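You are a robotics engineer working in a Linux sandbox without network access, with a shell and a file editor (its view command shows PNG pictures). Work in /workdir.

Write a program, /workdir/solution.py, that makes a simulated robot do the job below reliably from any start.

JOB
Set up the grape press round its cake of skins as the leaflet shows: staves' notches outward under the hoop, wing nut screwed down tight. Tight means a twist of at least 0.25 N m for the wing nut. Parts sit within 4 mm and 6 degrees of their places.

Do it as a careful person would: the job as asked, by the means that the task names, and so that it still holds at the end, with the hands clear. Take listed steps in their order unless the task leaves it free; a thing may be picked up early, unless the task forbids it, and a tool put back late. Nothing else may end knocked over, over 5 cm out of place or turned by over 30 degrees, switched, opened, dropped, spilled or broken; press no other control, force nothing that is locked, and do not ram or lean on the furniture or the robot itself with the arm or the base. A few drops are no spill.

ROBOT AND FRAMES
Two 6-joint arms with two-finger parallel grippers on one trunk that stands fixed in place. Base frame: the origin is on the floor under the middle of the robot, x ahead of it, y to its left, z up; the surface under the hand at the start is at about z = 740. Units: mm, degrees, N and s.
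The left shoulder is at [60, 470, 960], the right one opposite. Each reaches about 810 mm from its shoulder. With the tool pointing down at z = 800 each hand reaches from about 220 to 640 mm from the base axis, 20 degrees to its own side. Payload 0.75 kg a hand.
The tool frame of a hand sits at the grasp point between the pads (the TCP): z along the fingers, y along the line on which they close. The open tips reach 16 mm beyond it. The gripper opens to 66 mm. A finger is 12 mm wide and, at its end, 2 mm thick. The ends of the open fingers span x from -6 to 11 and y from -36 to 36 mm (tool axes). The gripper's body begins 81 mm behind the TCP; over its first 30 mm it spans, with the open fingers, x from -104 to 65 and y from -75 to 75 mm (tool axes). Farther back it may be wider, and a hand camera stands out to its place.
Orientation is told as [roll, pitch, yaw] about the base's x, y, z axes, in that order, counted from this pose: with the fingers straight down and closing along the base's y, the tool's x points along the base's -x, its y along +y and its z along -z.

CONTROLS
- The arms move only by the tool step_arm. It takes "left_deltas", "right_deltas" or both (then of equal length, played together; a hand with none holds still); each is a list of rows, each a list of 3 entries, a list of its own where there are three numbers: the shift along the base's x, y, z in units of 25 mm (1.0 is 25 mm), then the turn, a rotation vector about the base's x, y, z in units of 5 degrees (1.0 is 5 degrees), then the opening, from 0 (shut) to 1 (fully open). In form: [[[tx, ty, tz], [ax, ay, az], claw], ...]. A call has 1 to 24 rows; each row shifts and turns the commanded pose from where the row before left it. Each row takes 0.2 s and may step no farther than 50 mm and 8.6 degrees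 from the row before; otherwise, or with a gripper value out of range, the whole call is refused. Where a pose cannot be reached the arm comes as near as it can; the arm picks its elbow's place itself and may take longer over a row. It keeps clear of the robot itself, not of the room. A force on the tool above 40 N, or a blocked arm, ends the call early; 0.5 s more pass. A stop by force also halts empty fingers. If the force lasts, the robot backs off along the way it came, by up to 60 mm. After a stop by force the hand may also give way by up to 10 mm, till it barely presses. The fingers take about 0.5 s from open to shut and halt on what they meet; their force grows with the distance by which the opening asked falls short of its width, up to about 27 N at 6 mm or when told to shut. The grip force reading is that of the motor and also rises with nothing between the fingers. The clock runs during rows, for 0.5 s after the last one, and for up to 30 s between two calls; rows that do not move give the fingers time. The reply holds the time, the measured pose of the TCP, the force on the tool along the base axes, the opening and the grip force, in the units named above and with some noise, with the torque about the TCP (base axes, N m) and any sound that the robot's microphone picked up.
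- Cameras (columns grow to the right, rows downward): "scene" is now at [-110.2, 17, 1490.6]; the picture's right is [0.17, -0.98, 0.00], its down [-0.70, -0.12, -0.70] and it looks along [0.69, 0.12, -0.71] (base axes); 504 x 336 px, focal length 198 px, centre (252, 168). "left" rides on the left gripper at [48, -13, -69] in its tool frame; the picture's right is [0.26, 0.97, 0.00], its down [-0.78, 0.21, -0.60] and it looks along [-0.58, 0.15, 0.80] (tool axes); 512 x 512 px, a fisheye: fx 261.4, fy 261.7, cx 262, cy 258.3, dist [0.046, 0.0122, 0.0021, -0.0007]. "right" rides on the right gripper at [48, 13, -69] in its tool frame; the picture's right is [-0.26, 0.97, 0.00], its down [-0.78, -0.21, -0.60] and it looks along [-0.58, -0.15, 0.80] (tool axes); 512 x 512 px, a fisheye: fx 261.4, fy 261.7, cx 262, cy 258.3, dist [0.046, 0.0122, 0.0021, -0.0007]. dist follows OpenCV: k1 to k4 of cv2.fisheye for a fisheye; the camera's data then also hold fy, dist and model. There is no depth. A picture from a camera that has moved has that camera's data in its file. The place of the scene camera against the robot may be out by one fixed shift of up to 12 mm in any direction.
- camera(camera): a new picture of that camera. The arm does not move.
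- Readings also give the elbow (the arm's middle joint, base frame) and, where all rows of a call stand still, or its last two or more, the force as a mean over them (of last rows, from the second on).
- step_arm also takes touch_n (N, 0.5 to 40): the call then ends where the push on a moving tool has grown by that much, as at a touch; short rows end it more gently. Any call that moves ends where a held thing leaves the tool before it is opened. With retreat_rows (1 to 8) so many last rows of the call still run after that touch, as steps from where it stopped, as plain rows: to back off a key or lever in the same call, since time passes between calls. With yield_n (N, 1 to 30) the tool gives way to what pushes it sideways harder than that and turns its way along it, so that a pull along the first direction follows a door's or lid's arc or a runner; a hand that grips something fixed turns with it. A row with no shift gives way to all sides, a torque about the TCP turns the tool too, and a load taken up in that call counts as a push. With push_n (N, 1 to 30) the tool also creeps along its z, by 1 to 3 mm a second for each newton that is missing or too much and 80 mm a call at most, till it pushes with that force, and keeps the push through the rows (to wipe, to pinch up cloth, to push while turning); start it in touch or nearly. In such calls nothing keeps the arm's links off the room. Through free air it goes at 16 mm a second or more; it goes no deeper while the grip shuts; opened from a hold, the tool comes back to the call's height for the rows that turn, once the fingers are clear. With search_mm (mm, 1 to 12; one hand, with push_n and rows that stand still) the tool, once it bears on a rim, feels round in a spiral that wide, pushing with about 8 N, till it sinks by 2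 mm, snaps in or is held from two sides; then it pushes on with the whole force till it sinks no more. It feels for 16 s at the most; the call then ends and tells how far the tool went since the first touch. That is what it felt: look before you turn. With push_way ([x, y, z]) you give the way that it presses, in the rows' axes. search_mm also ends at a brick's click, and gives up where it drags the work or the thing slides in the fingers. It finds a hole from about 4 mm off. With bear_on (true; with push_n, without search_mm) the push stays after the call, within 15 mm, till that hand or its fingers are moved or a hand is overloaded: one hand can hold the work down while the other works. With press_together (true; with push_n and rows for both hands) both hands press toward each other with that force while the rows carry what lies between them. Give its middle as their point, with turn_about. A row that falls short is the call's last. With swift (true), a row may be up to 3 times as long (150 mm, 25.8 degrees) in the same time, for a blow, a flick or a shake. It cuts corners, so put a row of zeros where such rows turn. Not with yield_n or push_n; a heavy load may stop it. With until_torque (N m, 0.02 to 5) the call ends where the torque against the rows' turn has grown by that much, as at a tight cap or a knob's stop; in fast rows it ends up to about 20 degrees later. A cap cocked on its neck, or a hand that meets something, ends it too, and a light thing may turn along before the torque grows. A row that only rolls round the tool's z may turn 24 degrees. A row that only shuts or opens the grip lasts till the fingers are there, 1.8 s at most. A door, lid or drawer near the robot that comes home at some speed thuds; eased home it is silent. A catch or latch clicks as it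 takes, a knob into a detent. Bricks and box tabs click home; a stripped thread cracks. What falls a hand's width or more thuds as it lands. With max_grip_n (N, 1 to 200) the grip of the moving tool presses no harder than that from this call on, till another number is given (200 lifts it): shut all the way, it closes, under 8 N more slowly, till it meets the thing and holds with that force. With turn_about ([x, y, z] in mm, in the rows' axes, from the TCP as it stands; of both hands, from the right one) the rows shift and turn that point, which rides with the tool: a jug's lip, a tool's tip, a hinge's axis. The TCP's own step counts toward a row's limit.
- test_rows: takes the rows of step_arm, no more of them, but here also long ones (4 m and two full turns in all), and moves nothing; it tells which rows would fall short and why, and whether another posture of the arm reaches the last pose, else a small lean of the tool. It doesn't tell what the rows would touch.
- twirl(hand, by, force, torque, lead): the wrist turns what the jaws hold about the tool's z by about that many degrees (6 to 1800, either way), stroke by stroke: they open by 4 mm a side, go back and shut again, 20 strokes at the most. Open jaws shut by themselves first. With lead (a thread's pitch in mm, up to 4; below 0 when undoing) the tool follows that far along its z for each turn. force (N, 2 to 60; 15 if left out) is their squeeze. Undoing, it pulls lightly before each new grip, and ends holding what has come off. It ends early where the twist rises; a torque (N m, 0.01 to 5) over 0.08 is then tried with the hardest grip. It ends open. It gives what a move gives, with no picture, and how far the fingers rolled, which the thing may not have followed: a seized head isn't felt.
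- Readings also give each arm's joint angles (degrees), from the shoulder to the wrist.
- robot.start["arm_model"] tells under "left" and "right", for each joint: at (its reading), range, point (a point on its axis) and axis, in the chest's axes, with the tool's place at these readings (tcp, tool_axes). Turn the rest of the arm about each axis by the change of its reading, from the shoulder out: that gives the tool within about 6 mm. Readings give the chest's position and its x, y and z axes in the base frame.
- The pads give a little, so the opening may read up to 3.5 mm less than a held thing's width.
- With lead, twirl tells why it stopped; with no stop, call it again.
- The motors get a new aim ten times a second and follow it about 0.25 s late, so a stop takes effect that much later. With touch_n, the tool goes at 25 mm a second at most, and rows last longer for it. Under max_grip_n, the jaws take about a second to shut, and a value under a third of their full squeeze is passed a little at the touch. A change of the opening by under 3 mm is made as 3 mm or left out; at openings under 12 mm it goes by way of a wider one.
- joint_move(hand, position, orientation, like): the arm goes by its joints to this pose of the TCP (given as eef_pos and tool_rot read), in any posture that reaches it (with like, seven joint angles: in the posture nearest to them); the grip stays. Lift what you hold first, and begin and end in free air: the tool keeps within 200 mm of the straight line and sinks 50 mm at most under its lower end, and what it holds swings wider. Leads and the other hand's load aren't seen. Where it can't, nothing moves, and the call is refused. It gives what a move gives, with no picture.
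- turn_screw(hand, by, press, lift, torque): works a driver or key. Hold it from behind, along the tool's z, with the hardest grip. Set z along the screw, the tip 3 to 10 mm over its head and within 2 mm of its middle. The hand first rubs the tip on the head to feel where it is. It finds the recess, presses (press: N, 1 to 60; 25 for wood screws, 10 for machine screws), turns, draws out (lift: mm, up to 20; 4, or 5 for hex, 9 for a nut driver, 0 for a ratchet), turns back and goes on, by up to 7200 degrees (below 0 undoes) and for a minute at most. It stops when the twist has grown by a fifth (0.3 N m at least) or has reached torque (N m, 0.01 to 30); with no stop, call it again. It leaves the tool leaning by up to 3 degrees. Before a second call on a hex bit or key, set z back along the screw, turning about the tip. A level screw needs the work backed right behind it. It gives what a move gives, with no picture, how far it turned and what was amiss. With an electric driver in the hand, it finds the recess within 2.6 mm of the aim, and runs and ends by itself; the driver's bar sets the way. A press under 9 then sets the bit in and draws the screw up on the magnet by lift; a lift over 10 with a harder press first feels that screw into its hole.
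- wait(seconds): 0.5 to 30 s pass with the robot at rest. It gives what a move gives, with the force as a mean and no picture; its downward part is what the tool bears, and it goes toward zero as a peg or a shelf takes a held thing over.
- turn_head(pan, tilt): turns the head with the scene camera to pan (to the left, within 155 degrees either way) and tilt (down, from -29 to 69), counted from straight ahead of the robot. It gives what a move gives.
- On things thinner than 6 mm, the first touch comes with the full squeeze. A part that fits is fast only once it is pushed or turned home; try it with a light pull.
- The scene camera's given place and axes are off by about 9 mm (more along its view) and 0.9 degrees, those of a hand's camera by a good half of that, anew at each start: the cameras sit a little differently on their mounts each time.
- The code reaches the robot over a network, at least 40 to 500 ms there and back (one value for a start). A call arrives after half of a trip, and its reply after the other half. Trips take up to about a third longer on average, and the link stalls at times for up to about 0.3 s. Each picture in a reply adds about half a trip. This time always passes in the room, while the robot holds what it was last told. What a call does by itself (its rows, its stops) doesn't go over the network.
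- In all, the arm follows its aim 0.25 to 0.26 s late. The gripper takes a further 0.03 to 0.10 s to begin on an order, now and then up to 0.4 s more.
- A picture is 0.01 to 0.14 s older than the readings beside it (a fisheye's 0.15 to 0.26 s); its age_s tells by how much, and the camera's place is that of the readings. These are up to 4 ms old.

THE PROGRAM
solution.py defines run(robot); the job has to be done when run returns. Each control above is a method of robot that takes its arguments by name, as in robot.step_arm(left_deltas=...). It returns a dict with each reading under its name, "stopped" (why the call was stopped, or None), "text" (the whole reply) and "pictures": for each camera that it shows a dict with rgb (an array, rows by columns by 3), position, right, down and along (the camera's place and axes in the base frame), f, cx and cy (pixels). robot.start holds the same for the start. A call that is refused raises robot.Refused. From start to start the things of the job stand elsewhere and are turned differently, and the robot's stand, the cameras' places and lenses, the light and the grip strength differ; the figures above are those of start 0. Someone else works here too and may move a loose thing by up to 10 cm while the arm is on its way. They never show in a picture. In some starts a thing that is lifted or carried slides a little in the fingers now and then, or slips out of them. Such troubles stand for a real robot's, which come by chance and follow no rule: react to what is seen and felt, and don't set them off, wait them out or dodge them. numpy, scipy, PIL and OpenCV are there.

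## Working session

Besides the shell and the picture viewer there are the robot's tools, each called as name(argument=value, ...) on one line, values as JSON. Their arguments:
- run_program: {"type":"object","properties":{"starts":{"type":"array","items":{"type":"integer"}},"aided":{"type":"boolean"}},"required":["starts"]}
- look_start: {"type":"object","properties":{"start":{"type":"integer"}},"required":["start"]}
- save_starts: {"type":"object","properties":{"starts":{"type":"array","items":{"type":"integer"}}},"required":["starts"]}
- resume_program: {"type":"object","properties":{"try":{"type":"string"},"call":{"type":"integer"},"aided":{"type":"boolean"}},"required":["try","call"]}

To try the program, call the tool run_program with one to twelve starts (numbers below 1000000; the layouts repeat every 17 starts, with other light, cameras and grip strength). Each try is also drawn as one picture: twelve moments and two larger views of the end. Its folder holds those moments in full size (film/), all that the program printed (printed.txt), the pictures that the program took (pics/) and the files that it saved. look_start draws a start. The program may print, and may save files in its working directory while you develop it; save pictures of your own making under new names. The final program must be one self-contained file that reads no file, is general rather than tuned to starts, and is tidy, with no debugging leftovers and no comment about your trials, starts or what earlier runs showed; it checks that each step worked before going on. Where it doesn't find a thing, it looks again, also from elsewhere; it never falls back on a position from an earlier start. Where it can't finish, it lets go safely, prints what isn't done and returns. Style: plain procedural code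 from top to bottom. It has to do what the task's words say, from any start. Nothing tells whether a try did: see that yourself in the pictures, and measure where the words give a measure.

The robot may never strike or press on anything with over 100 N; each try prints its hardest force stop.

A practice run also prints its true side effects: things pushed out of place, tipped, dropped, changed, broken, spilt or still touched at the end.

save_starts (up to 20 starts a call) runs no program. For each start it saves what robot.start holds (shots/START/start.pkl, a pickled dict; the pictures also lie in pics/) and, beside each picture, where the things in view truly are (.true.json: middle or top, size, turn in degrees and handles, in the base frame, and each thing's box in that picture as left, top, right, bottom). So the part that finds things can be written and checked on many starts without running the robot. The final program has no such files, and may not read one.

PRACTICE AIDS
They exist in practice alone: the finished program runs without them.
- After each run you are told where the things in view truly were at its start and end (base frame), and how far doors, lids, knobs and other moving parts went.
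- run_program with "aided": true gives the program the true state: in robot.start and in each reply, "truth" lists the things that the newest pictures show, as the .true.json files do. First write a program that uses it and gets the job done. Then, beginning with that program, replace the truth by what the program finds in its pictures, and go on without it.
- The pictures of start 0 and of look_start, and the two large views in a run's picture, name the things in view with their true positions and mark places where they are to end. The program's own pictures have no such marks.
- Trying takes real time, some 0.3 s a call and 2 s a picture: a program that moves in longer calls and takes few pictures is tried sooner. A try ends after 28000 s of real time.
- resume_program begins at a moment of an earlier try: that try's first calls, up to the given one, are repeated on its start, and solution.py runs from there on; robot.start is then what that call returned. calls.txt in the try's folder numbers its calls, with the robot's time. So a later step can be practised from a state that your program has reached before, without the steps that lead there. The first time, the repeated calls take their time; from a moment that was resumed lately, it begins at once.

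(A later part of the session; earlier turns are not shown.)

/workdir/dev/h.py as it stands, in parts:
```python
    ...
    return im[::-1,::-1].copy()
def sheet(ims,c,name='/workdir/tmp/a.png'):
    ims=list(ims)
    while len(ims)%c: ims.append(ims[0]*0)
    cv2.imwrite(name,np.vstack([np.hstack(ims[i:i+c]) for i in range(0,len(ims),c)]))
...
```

View /workdir/runs/052_start125/film.png

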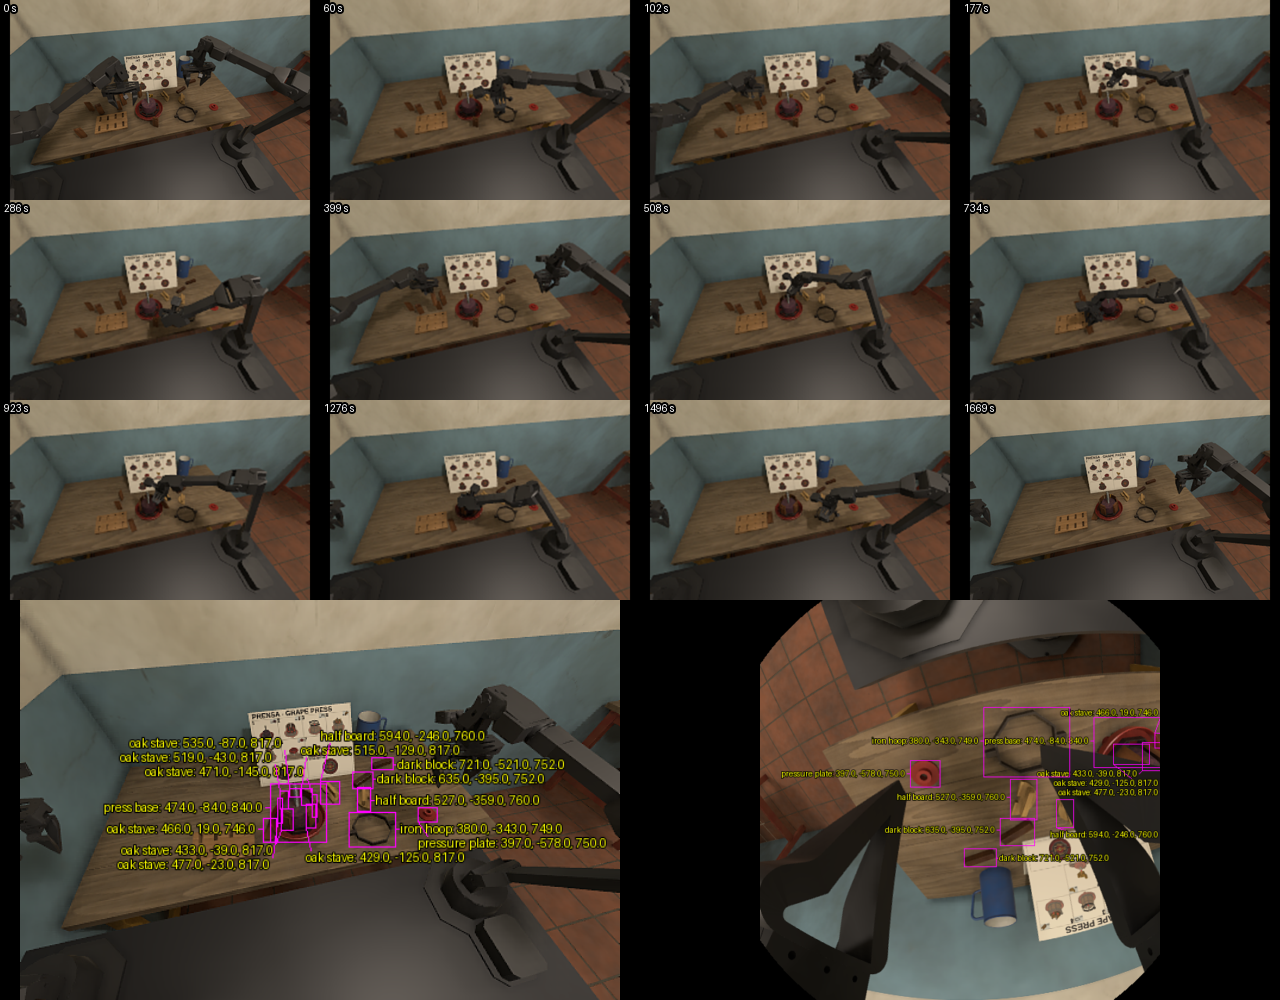

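```bash
cd /workdir; ls runs/052_start117/film | head -20; cat runs/052_start117/printed.txt | cut -c1-300; cat > dev/chk.py <<'E'
"""errors of the true end poses (as told after the run) against the leaflet's places"""
import numpy as np,sys
def wrap(a,p): return (a+p/2)%p-p/2
def check(n,base,staves,hoop,boards,blocks,plate,nut):
    c=np.array(base[:2]);yaw=hoop[3]-wrap(hoop[3]-base[2],90)   # lug line, snapped to the base
    u=np.array([np.cos(np.radians(yaw)),np.sin(np.radians(yaw))]);v=np.array([-u[1],u[0]]);E={}
    def err(p,want,z): return np.linalg.norm([*(np.array(p[:2])-c-want),p[2]-z])
    s=[]
    for p in staves:
        a=np.degrees(np.arctan2(p[1]-c[1],p[0]-c[0]));a-=wrap(a-base[2],45)
        s.append((err(p,61*np.array([np.cos(np.radians(a)),np.sin(np.radians(a))]),817),abs(wrap(p[3]-a,360))))
    E['stave']=np.max(s,0);E['hoop']=err(hoop,0,855),abs(wrap(hoop[3]-yaw,180))
    E['board']=np.max([(min(err(p,k*27*u,860) for k in(1,-1)),abs(wrap(p[3]-yaw,180))) for p in boards],0)
    E['block']=np.max([(min(err(p,k*21.5*v,888) for k in(1,-1)),abs(wrap(p[3]-yaw,180))) for p in blocks],0)
    E['plate']=err(plate,0,910),0;E['nut']=err(nut,0,937),0
    print(n,len(staves),'staves listed',*[f"{k} {a:.1f}mm/{b:.0f}" for k,(a,b) in E.items()],'OK' if all(a<=4 and b<=6 for a,b in E.values()) else 'OFF')
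E
cat > dev/t4.py <<'E'
from chk import check
check(117,(420,-31,-93),[(424,30,817,87),(375,-72,817,-138),(461,-77,817,-48),(380,15,817,132),(417,-92,817,-93),(360,-27,817,177),(481,-35,817,-3)],(420,-31,855,87),[(422,-4,860,87),(418,-58,860,-92)],[(400,-31,888,87),(441,-32,888,87)],(421,-32,910),(420,-31,937))
check(118,(420,103,-90),[(420,42,817,-90),(378,146,817,135),(359,104,817,180),(463,59,817,-45),(421,164,817,90),(377,60,817,-135)],(421,102,855,-91),[(421,75,860,-90),(420,131,860,89)],[(399,101,888,89),(441,103,888,-90)],(420,103,910),(420,103,937))
check(119,(420,0,-103),[(406,-60,817,-103),(360,13,817,167),(452,-52,817,-58),(388,51,817,122),(434,59,817,77),(368,-33,817,-148)],(420,0,855,-103),[(425,25,860,77),(415,-27,860,-102)],[(400,4,888,76),(440,-5,888,77)],(420,0,910),(420,0,937))
check(120,(451,-46,-89),[(493,-2,817,46),(494,-89,817,-45),(407,-3,817,135),(450,15,817,90),(408,-90,817,-135),(451,-107,817,-90),(390,-46,817,-180)],(451,-46,855,90),[(451,-72,860,-89),(450,-19,860,91)],[(473,-45,888,91),(431,-45,888,-89)],(451,-46,910),(451,-46,937))
check(121,(368,-8,-94),[(363,-69,817,-94),(307,-4,817,176),(328,38,817,131),(372,52,817,86),(428,-13,817,-4),(321,-49,817,-139),(407,-55,817,-49)],(368,-8,855,86),[(365,-36,860,-93),(369,21,860,85)],[(388,-11,888,85),(348,-7,888,-94)],(367,-8,910),(368,-8,937))
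check(122,(474,-18,-93),[(477,43,817,87),(471,-79,817,-93),(433,27,817,132),(429,-60,817,-138),(413,-16,817,177)],(474,-18,855,87),[(472,-44,860,-92),(477,9,860,87)],[(453,-19,888,87),(495,-18,888,-92)],(474,-18,910),(474,-18,937))
check(123,(500,-39,79),[(534,-89,817,-55),(511,21,817,80),(489,-99,817,-101),(465,11,817,124),(449,-73,817,-145),(439,-28,817,170)],(499,-38,855,-100),[(496,-66,860,-100),(504,-14,860,79)],[(520,-43,888,79),(480,-34,888,-102)],(500,-38,910),(500,-39,937))
check(124,(522,55,180),[(566,97,817,44),(461,55,817,-180),(479,12,817,-135),(522,-6,817,-91),(523,116,817,90),(479,98,817,135)],(523,55,855,-90),[(523,26,860,-90),(522,81,860,89)],[(543,55,888,90),(502,54,888,90)],(523,54,910),(522,55,937))
check(126,(499,-86,3),[(438,-89,817,-177),(502,-147,817,-87),(453,-45,817,138),(458,-132,817,-132),(496,-25,817,93)],(498,-86,855,-87),[(499,-113,860,-86),(496,-57,860,93)],[(478,-88,888,-88),(520,-83,888,92)],(499,-86,910),(499,-86,937))
check(127,(415,-10,-3),[(419,51,817,87),(354,-6,817,177),(412,-71,817,-93),(370,-51,817,-138),(460,30,817,42),(375,36,817,132),(456,-55,817,-48)],(415,-10,855,-91),[(414,-36,860,-93),(416,16,860,87)],[(438,-11,888,-92),(395,-9,888,88)],(414,-10,910),(415,-10,937))
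check(129,(482,47,-170),[(422,37,817,-171),(472,107,817,99),(432,82,817,144),(447,-3,817,-126),(492,-13,817,-80)],(482,46,855,99),[(486,20,860,-80),(479,72,860,100)],[(503,52,888,100),(462,44,888,-80)],(481,47,910),(482,47,937))
E
cd dev; python3 t4.py
```

```text
00_0s.png
01_60s.png
02_120s.png
03_208s.png
04_300s.png
05_422s.png
06_652s.png
07_895s.png
08_1163s.png
09_1363s.png
10_1596s.png
11_1864s.png
The press is set up.
117 7 staves listed stave 1.2mm/0 hoop 0.0mm/0 board 0.6mm/1 block 1.9mm/0 plate 1.4mm/0 nut 0.0mm/0 OK
118 6 staves listed stave 1.1mm/0 hoop 1.4mm/1 board 1.4mm/1 block 2.1mm/1 plate 0.0mm/0 nut 0.0mm/0 OK
119 6 staves listed stave 0.9mm/0 hoop 0.0mm/0 board 1.7mm/1 block 1.3mm/1 plate 0.0mm/0 nut 0.0mm/0 OK
120 7 staves listed stave 1.1mm/1 hoop 0.0mm/1 board 1.1mm/0 block 2.0mm/0 plate 0.0mm/0 nut 0.0mm/0 OK
121 7 staves listed stave 1.4mm/0 hoop 0.0mm/0 board 2.2mm/1 block 2.1mm/1 plate 1.0mm/0 nut 0.0mm/0 OK
122 5 staves listed stave 1.2mm/0 hoop 0.0mm/0 board 1.6mm/1 block 2.2mm/1 plate 0.0mm/0 nut 0.0mm/0 OK
123 6 staves listed stave 1.3mm/1 hoop 1.4mm/1 board 1.9mm/1 block 1.4mm/1 plate 1.0mm/0 nut 0.0mm/0 OK
124 6 staves listed stave 1.4mm/1 hoop 1.0mm/0 board 2.2mm/1 block 1.8mm/0 plate 1.4mm/0 nut 0.0mm/0 OK
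126 5 staves listed stave 0.7mm/0 hoop 1.0mm/0 board 2.6mm/1 block 1.9mm/1 plate 0.0mm/0 nut 0.0mm/0 OK
127 7 staves listed stave 1.1mm/0 hoop 0.0mm/2 board 1.0mm/0 block 1.5mm/1 plate 1.0mm/0 nut 0.0mm/0 OK
129 5 staves listed stave 0.6mm/1 hoop 1.0mm/1 board 2.3mm/0 block 1.4mm/0 plate 1.0mm/0 nut 0.0mm/0 OK
```

View /workdir/runs/052_start126/film.png

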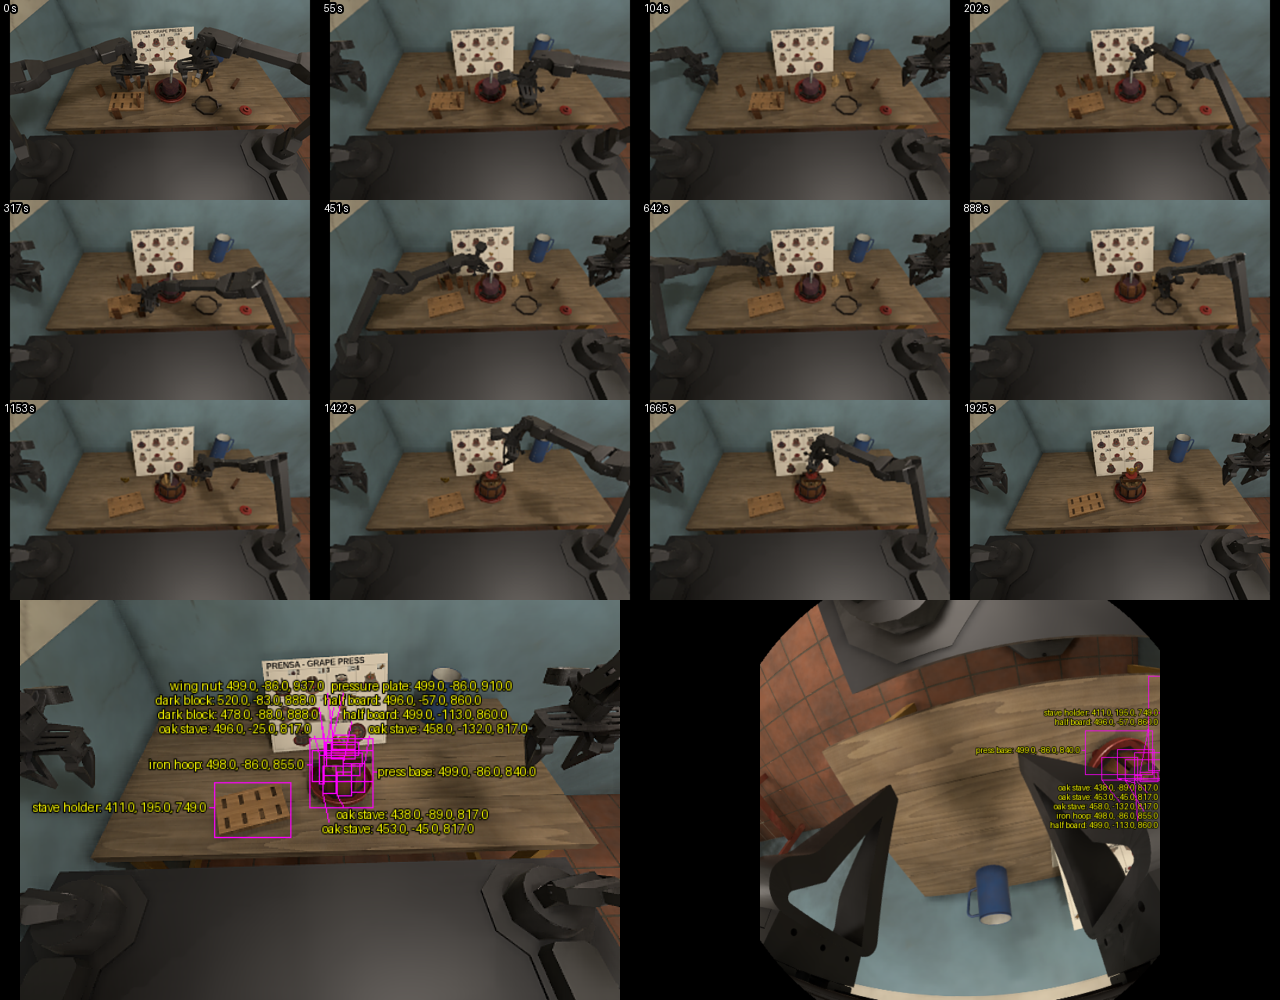

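```bash
cd /workdir; ls runs/052_start126/pics/*.png | sed 's/.*\///' | sed -n 1,45p | tr '\n' ' '; echo; grep -n camera runs/052_start126/calls.txt | sed -n 1,36p | cut -d: -f2 | tr '\n' ';'; echo; ls runs/052_start125/pics/*.png | sed 's/.*\///' | tr '\n' ' '; echo;  grep camera runs/052_start125/calls.txt | awk '{printf "%s:%d ", $1,$2}'; cat runs/052_start125/pics/004_left.json | head -c 700
```

```text
000_left.png 000_right.png 000_scene.png 004_left.png 006_left.png 009_left.png 012_left.png 015_left.png 019_right.png 022_right.png 024_right.png 027_right.png 030_right.png 035_right.png 039_right.png 045_left.png 049_left.png 052_left.png 062_right.png 064_right.png 069_right.png 076_right.png 080_right.png 082_right.png 089_right.png 092_right.png 100_left.png 104_left.png 106_left.png 111_left.png 114_left.png 116_left.png 120_left.png 127_right.png 129_right.png 131_right.png 137_right.png 140_right.png 143_right.png 149_right.png 153_right.png 161_left.png 163_left.png 165_left.png 170_left.png 
3 8.5 s camera;5 11.9 s camera;7 16.4 s camera;9 30.4 s camera;11 42.5 s camera;14 51.6 s camera;16 55.0 s camera;18 59.5 s camera;20 66.7 s camera;22 73.1 s camera;26 84.1 s camera;29 93.2 s camera;33 104.5 s camera;36 110.9 s camera;39 116.6 s camera;46 162.3 s camera;48 164.4 s camera;52 168.8 s camera;58 177.0 s camera;61 190.1 s camera;63 192.5 s camera;69 208.3 s camera;72 213.0 s camera;78 260.4 s camera;81 263.5 s camera;83 265.4 s camera;88 272.4 s camera;90 282.1 s camera;92 284.4 s camera;96 289.9 s camera;102 311.6 s camera;104 313.6 s camera;106 315.6 s camera;111 322.4 s camera;114 333.2 s camera;116 335.7 s camera;
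000_left.png 000_right.png 000_scene.png 004_left.png 006_left.png 009_left.png 012_left.png 015_left.png 019_right.png 022_right.png 024_right.png 027_right.png 030_right.png 037_left.png 045_right.png 049_right.png 053_right.png 058_right.png 062_right.png 067_right.png 069_right.png 072_right.png 080_right.png 084_right.png 086_right.png 090_right.png 096_right.png 098_right.png 100_right.png 106_right.png 109_right.png 111_right.png 116_right.png 121_right.png 124_right.png 126_right.png 132_right.png 136_right.png 143_left.png 145_left.png 148_left.png 153_left.png 157_left.png 159_left.png 161_left.png 168_left.png 171_left.png 179_right.png 181_right.png 183_right.png 189_right.png 192_right.png 194_right.png 202_right.png 205_right.png 213_left.png 215_left.png 217_left.png 223_left.png 227_left.png 229_left.png 235_left.png 238_left.png 246_right.png 254_left.png 256_left.png 258_left.png 263_left.png 267_left.png 269_left.png 273_left.png 280_right.png 285_right.png 287_right.png 289_right.png 298_right.png 301_right.png 305_right.png 308_right.png 314_left.png 318_left.png 322_left.png 326_left.png 328_left.png 336_left.png 340_left.png 342_left.png 346_left.png 353_right.png 355_right.png 357_right.png 363_right.png 367_right.png 370_right.png 377_right.png 380_right.png 387_left.png 389_left.png 391_left.png 396_left.png 399_left.png 401_left.png 407_left.png 415_right.png 417_right.png 419_right.png 425_right.png 427_right.png 429_right.png 435_right.png 437_right.png 439_right.png 447_right.png 450_right.png 457_left.png 460_left.png 462_left.png 470_left.png 473_left.png 475_left.png 482_left.png 488_right.png 490_right.png 492_right.png 498_right.png 501_right.png 503_right.png 508_right.png 510_right.png 512_right.png 518_right.png 520_right.png 522_right.png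 524_right.png 531_right.png 534_right.png 538_right.png 544_left.png 547_left.png 564_left.png 567_left.png 574_right.png 578_right.png 581_right.png 584_right.png 587_right.png 590_right.png 593_right.png 598_right.png 601_right.png 605_right.png 608_right.png 614_left.png 616_left.png 633_left.png 636_left.png 641_left.png 654_left.png 657_left.png 659_left.png 673_left.png 
3:7 5:11 7:15 9:29 11:42 14:56 16:59 18:64 20:76 22:87 27:105 33:129 36:141 39:153 43:168 46:179 50:214 52:216 55:219 62:228 65:263 67:265 71:270 76:295 78:297 80:298 85:305 88:315 90:317 94:321 99:334 101:336 103:338 109:354 112:358 118:381 120:383 123:385 128:392 131:403 133:406 135:408 141:424 144:429 151:469 153:471 155:473 160:480 163:492 165:495 172:512 175:517 182:550 184:552 186:554 192:561 195:573 197:575 203:591 206:595 213:619 220:669 222:671 224:673 229:679 232:698 234:701 238:706 245:729 249:737 251:739 253:740 262:756 265:767 268:777 271:787 277:811 280:821 284:843 288:848 290:850 298:860 301:875 303:877 307:883 314:904 316:907 318:908 324:916 327:926 330:930 337:947 340:951 346:984 348:986 350:988 355:996 358:1011 360:1013 366:1021 373:1043 375:1045 377:1047 383:1054 385:1061 387:1063 393:1079 395:1082 397:1084 404:1101 407:1106 414:1139 417:1142 419:1144 426:1153 429:1171 431:1174 438:1183 444:1202 446:1204 448:1206 453:1213 456:1223 458:1226 463:1240 465:1243 467:1245 473:1260 475:1263 477:1265 479:1268 485:1283 488:1289 492:1305 498:1342 500:1345 517:1375 520:1386 526:1421 530:1442 533:1452 536:1464 539:1475 542:1483 545:1489 549:1499 552:1507 556:1518 559:1526 565:1549 567:1551 583:1580 586:1589 591:1594 604:1618 607:1631 609:1634 623:1658 {"position": [280.5, 281.9, 1119.8], "right": [0.51, 0.859, -0.0437], "down": [0.6202, -0.3321, 0.7105], "along": [0.5959, -0.3895, -0.7022],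 "f": 261.4, "cx": 262.0, "cy": 258.3, "fy": 261.7, "dist": [0.046, 0.0122, 0.0021, -0.0007], "model": "fisheye", "age_s": 0.174}
```

```bash
cd /workdir; cat > dev/sh.py <<'E'
"""sh.py rundir cols size n,n,...: raw pictures of a run"""
import sys,glob,cv2,numpy as np
d,c,z=sys.argv[1],int(sys.argv[2]),int(sys.argv[3]);ims=[]
for n in sys.argv[4].split(','):
    im=cv2.imread(glob.glob(f'/workdir/runs/{d}/pics/{int(n):03d}_*.png')[0]);im=(255*(im/255.)**.65).astype('u1')[::-1,::-1]
    im=cv2.resize(im,(z,z),interpolation=cv2.INTER_AREA);cv2.putText(im,n,(3,14),0,.5,(255,255,0));ims.append(im)
while len(ims)%c: ims.append(ims[0]*0)
cv2.imwrite('/workdir/tmp/a.png',np.vstack([np.hstack(ims[i:i+c]) for i in range(0,len(ims),c)]))
E
python3 dev/sh.py 052_start126 4 330 49,52,62,64,69,76,80,82; cp tmp/a.png tmp/b.png; python3 dev/sh.py 052_start125 5 280 229,235,238,246,254,256,258,263,267,269,273,280,285,287,289,298,301,305,308,314
```

```text
(no output)
```

View /workdir/tmp/b.png

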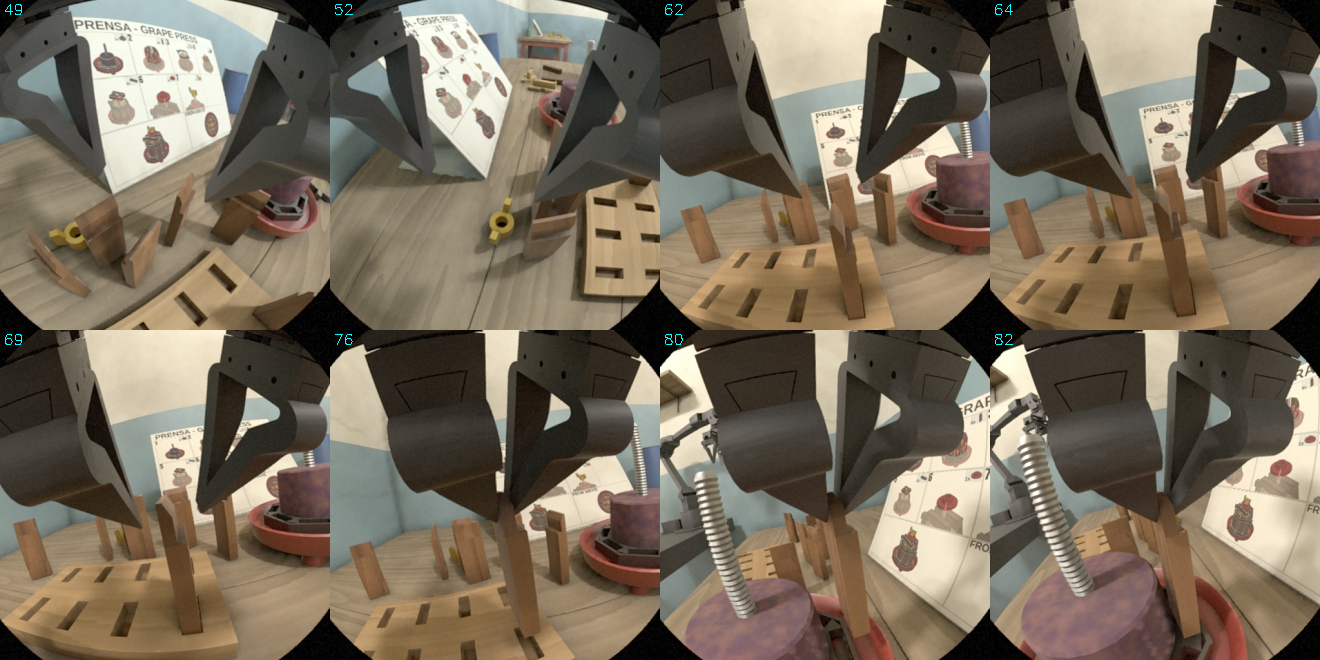

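View /workdir/tmp/a.png

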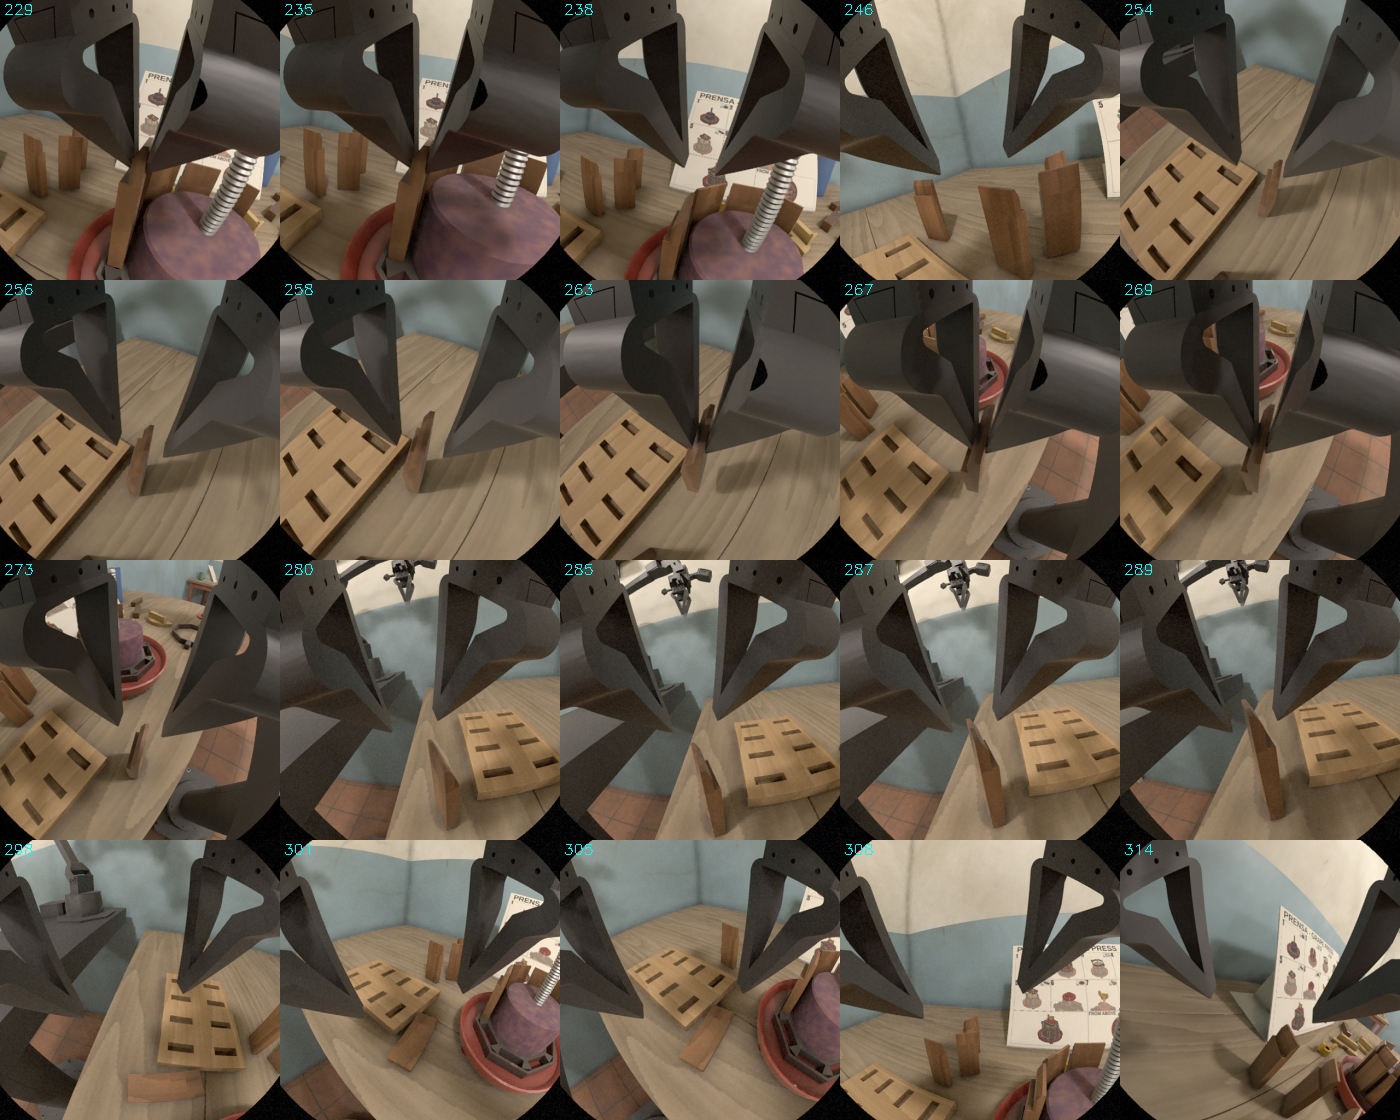

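```bash
cd /workdir; python3 dev/sh.py 052_start125 5 280 450,482,488,490,492,498,501,503,508,510,512,518,520,522,524,531,534,538,544,547; cp tmp/a.png tmp/b.png; python3 dev/sh.py 052_start125 5 280 564,567,574,578,581,584,587,590,593,598,601,605,608,614,616,633,636,641,654,657,659,673
```

```text
(no output)
```

View /workdir/tmp/b.png

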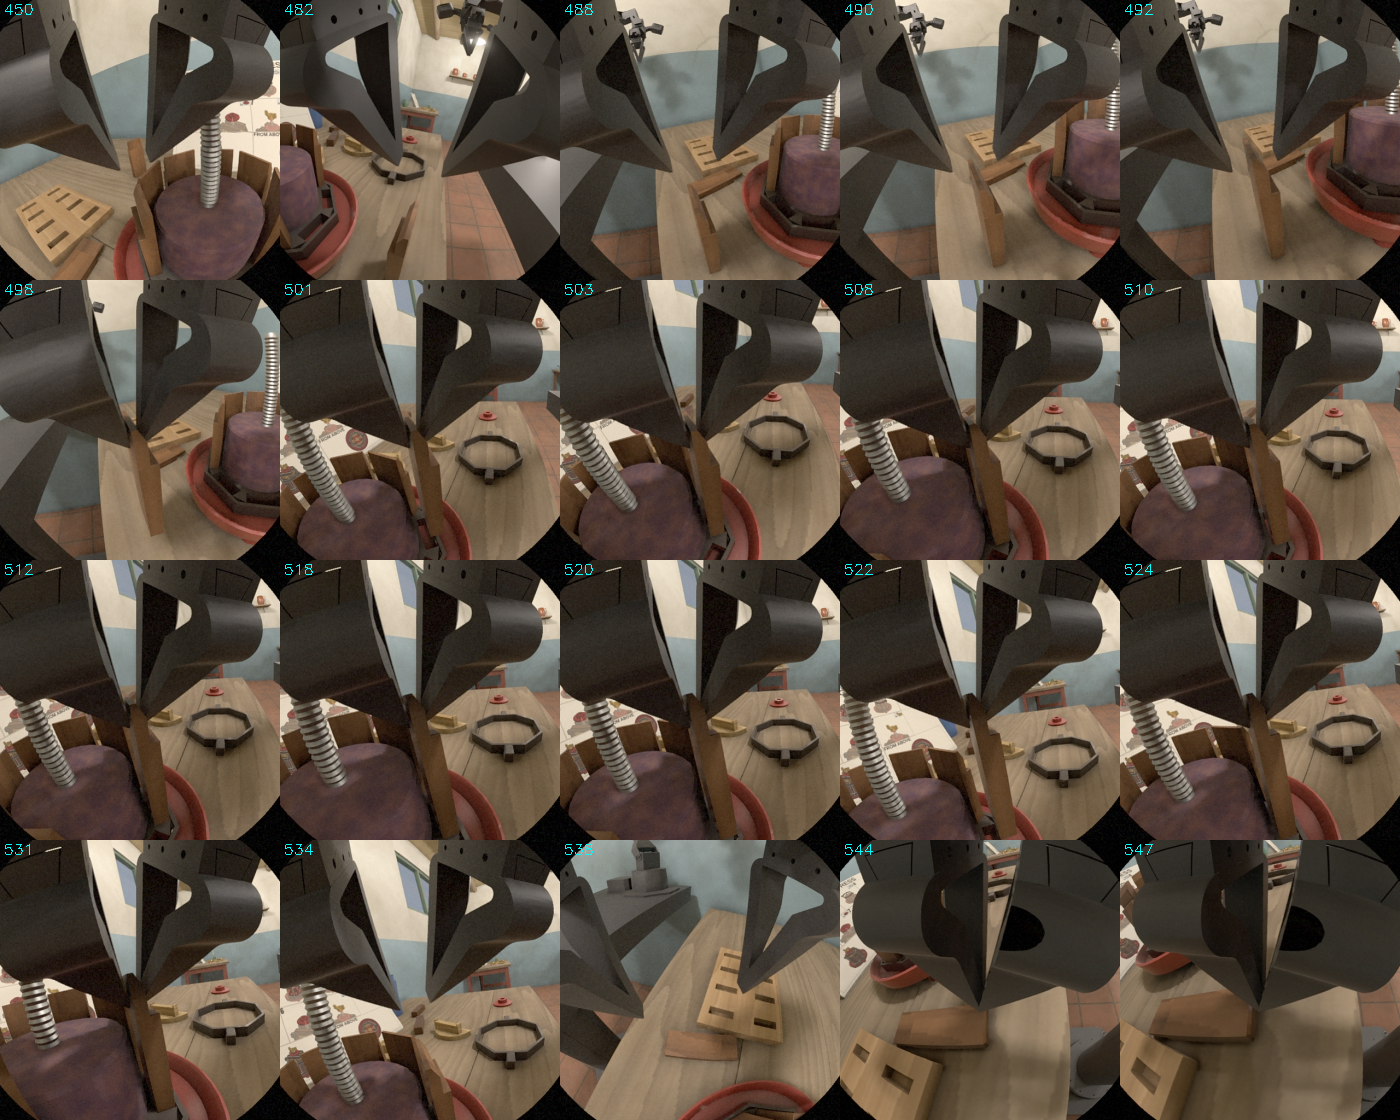

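View /workdir/tmp/a.png

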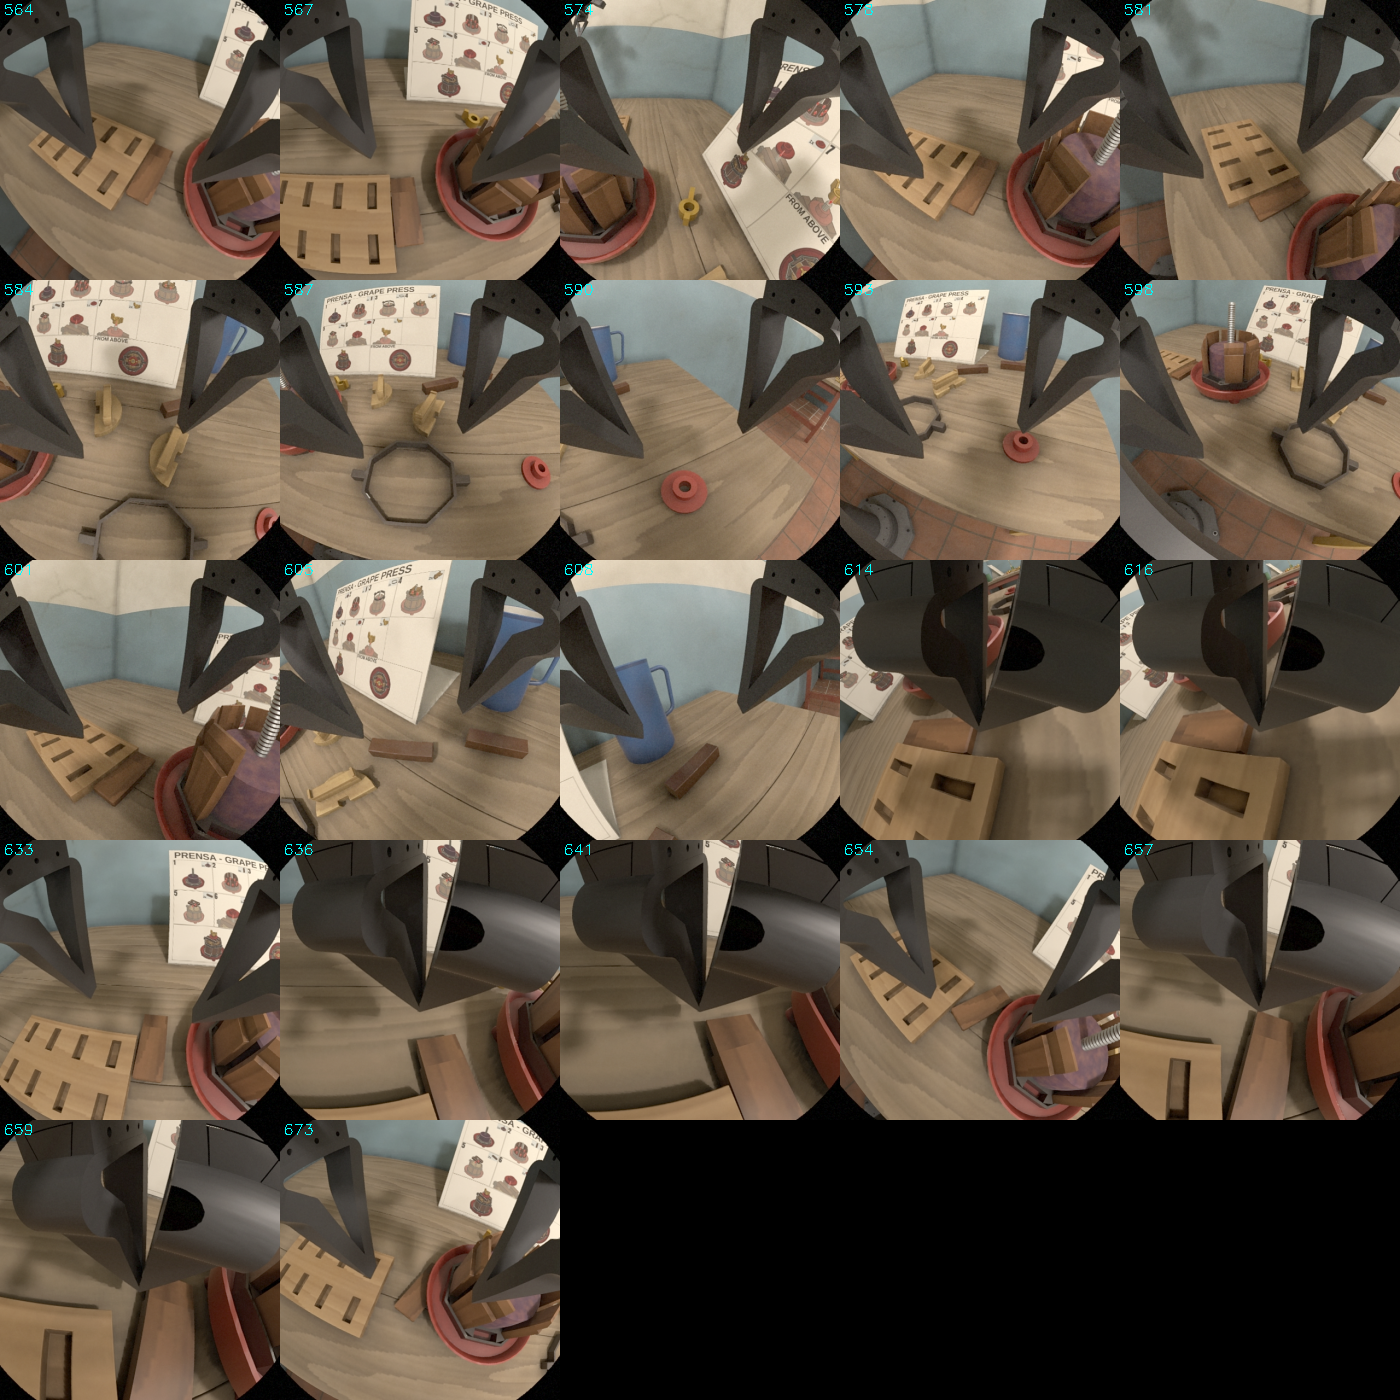

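```bash
cd /workdir; cmp solution.py tmp/final_a.py && echo same; wc solution.py; ls; ls tmp | head -50
```

```text
same
  2734  15319 119356 solution.py
dev
pics
runs
shots
solution.py
src
start0
tmp
a.png
b.png
e.py
e3a.pkl
e3b.pkl
en.txt
en34.txt
en37.txt
final_a.py
fr.npy
hb_a1.pkl
hb_a2.pkl
hb_b_1.pkl
hb_b_2.pkl
hb_c_1.pkl
hb_c_2.pkl
hb_d_1.pkl
hb_d_2.pkl
l0.png
l1.png
l2.png
l3.png
lay0.pkl
lay1.pkl
lay10.pkl
lay11.pkl
lay12.pkl
lay13.pkl
lay14.pkl
lay15.pkl
lay16.pkl
lay2.pkl
lay3.pkl
lay4.pkl
lay5.pkl
lay6.pkl
lay7.pkl
lay8.pkl
lay9.pkl
m6.txt
m9.txt
mock4.txt
o1
o2
pl.txt
pl1.txt
pl2.txt
r0.png
scenes0.png
scenes1.png
```

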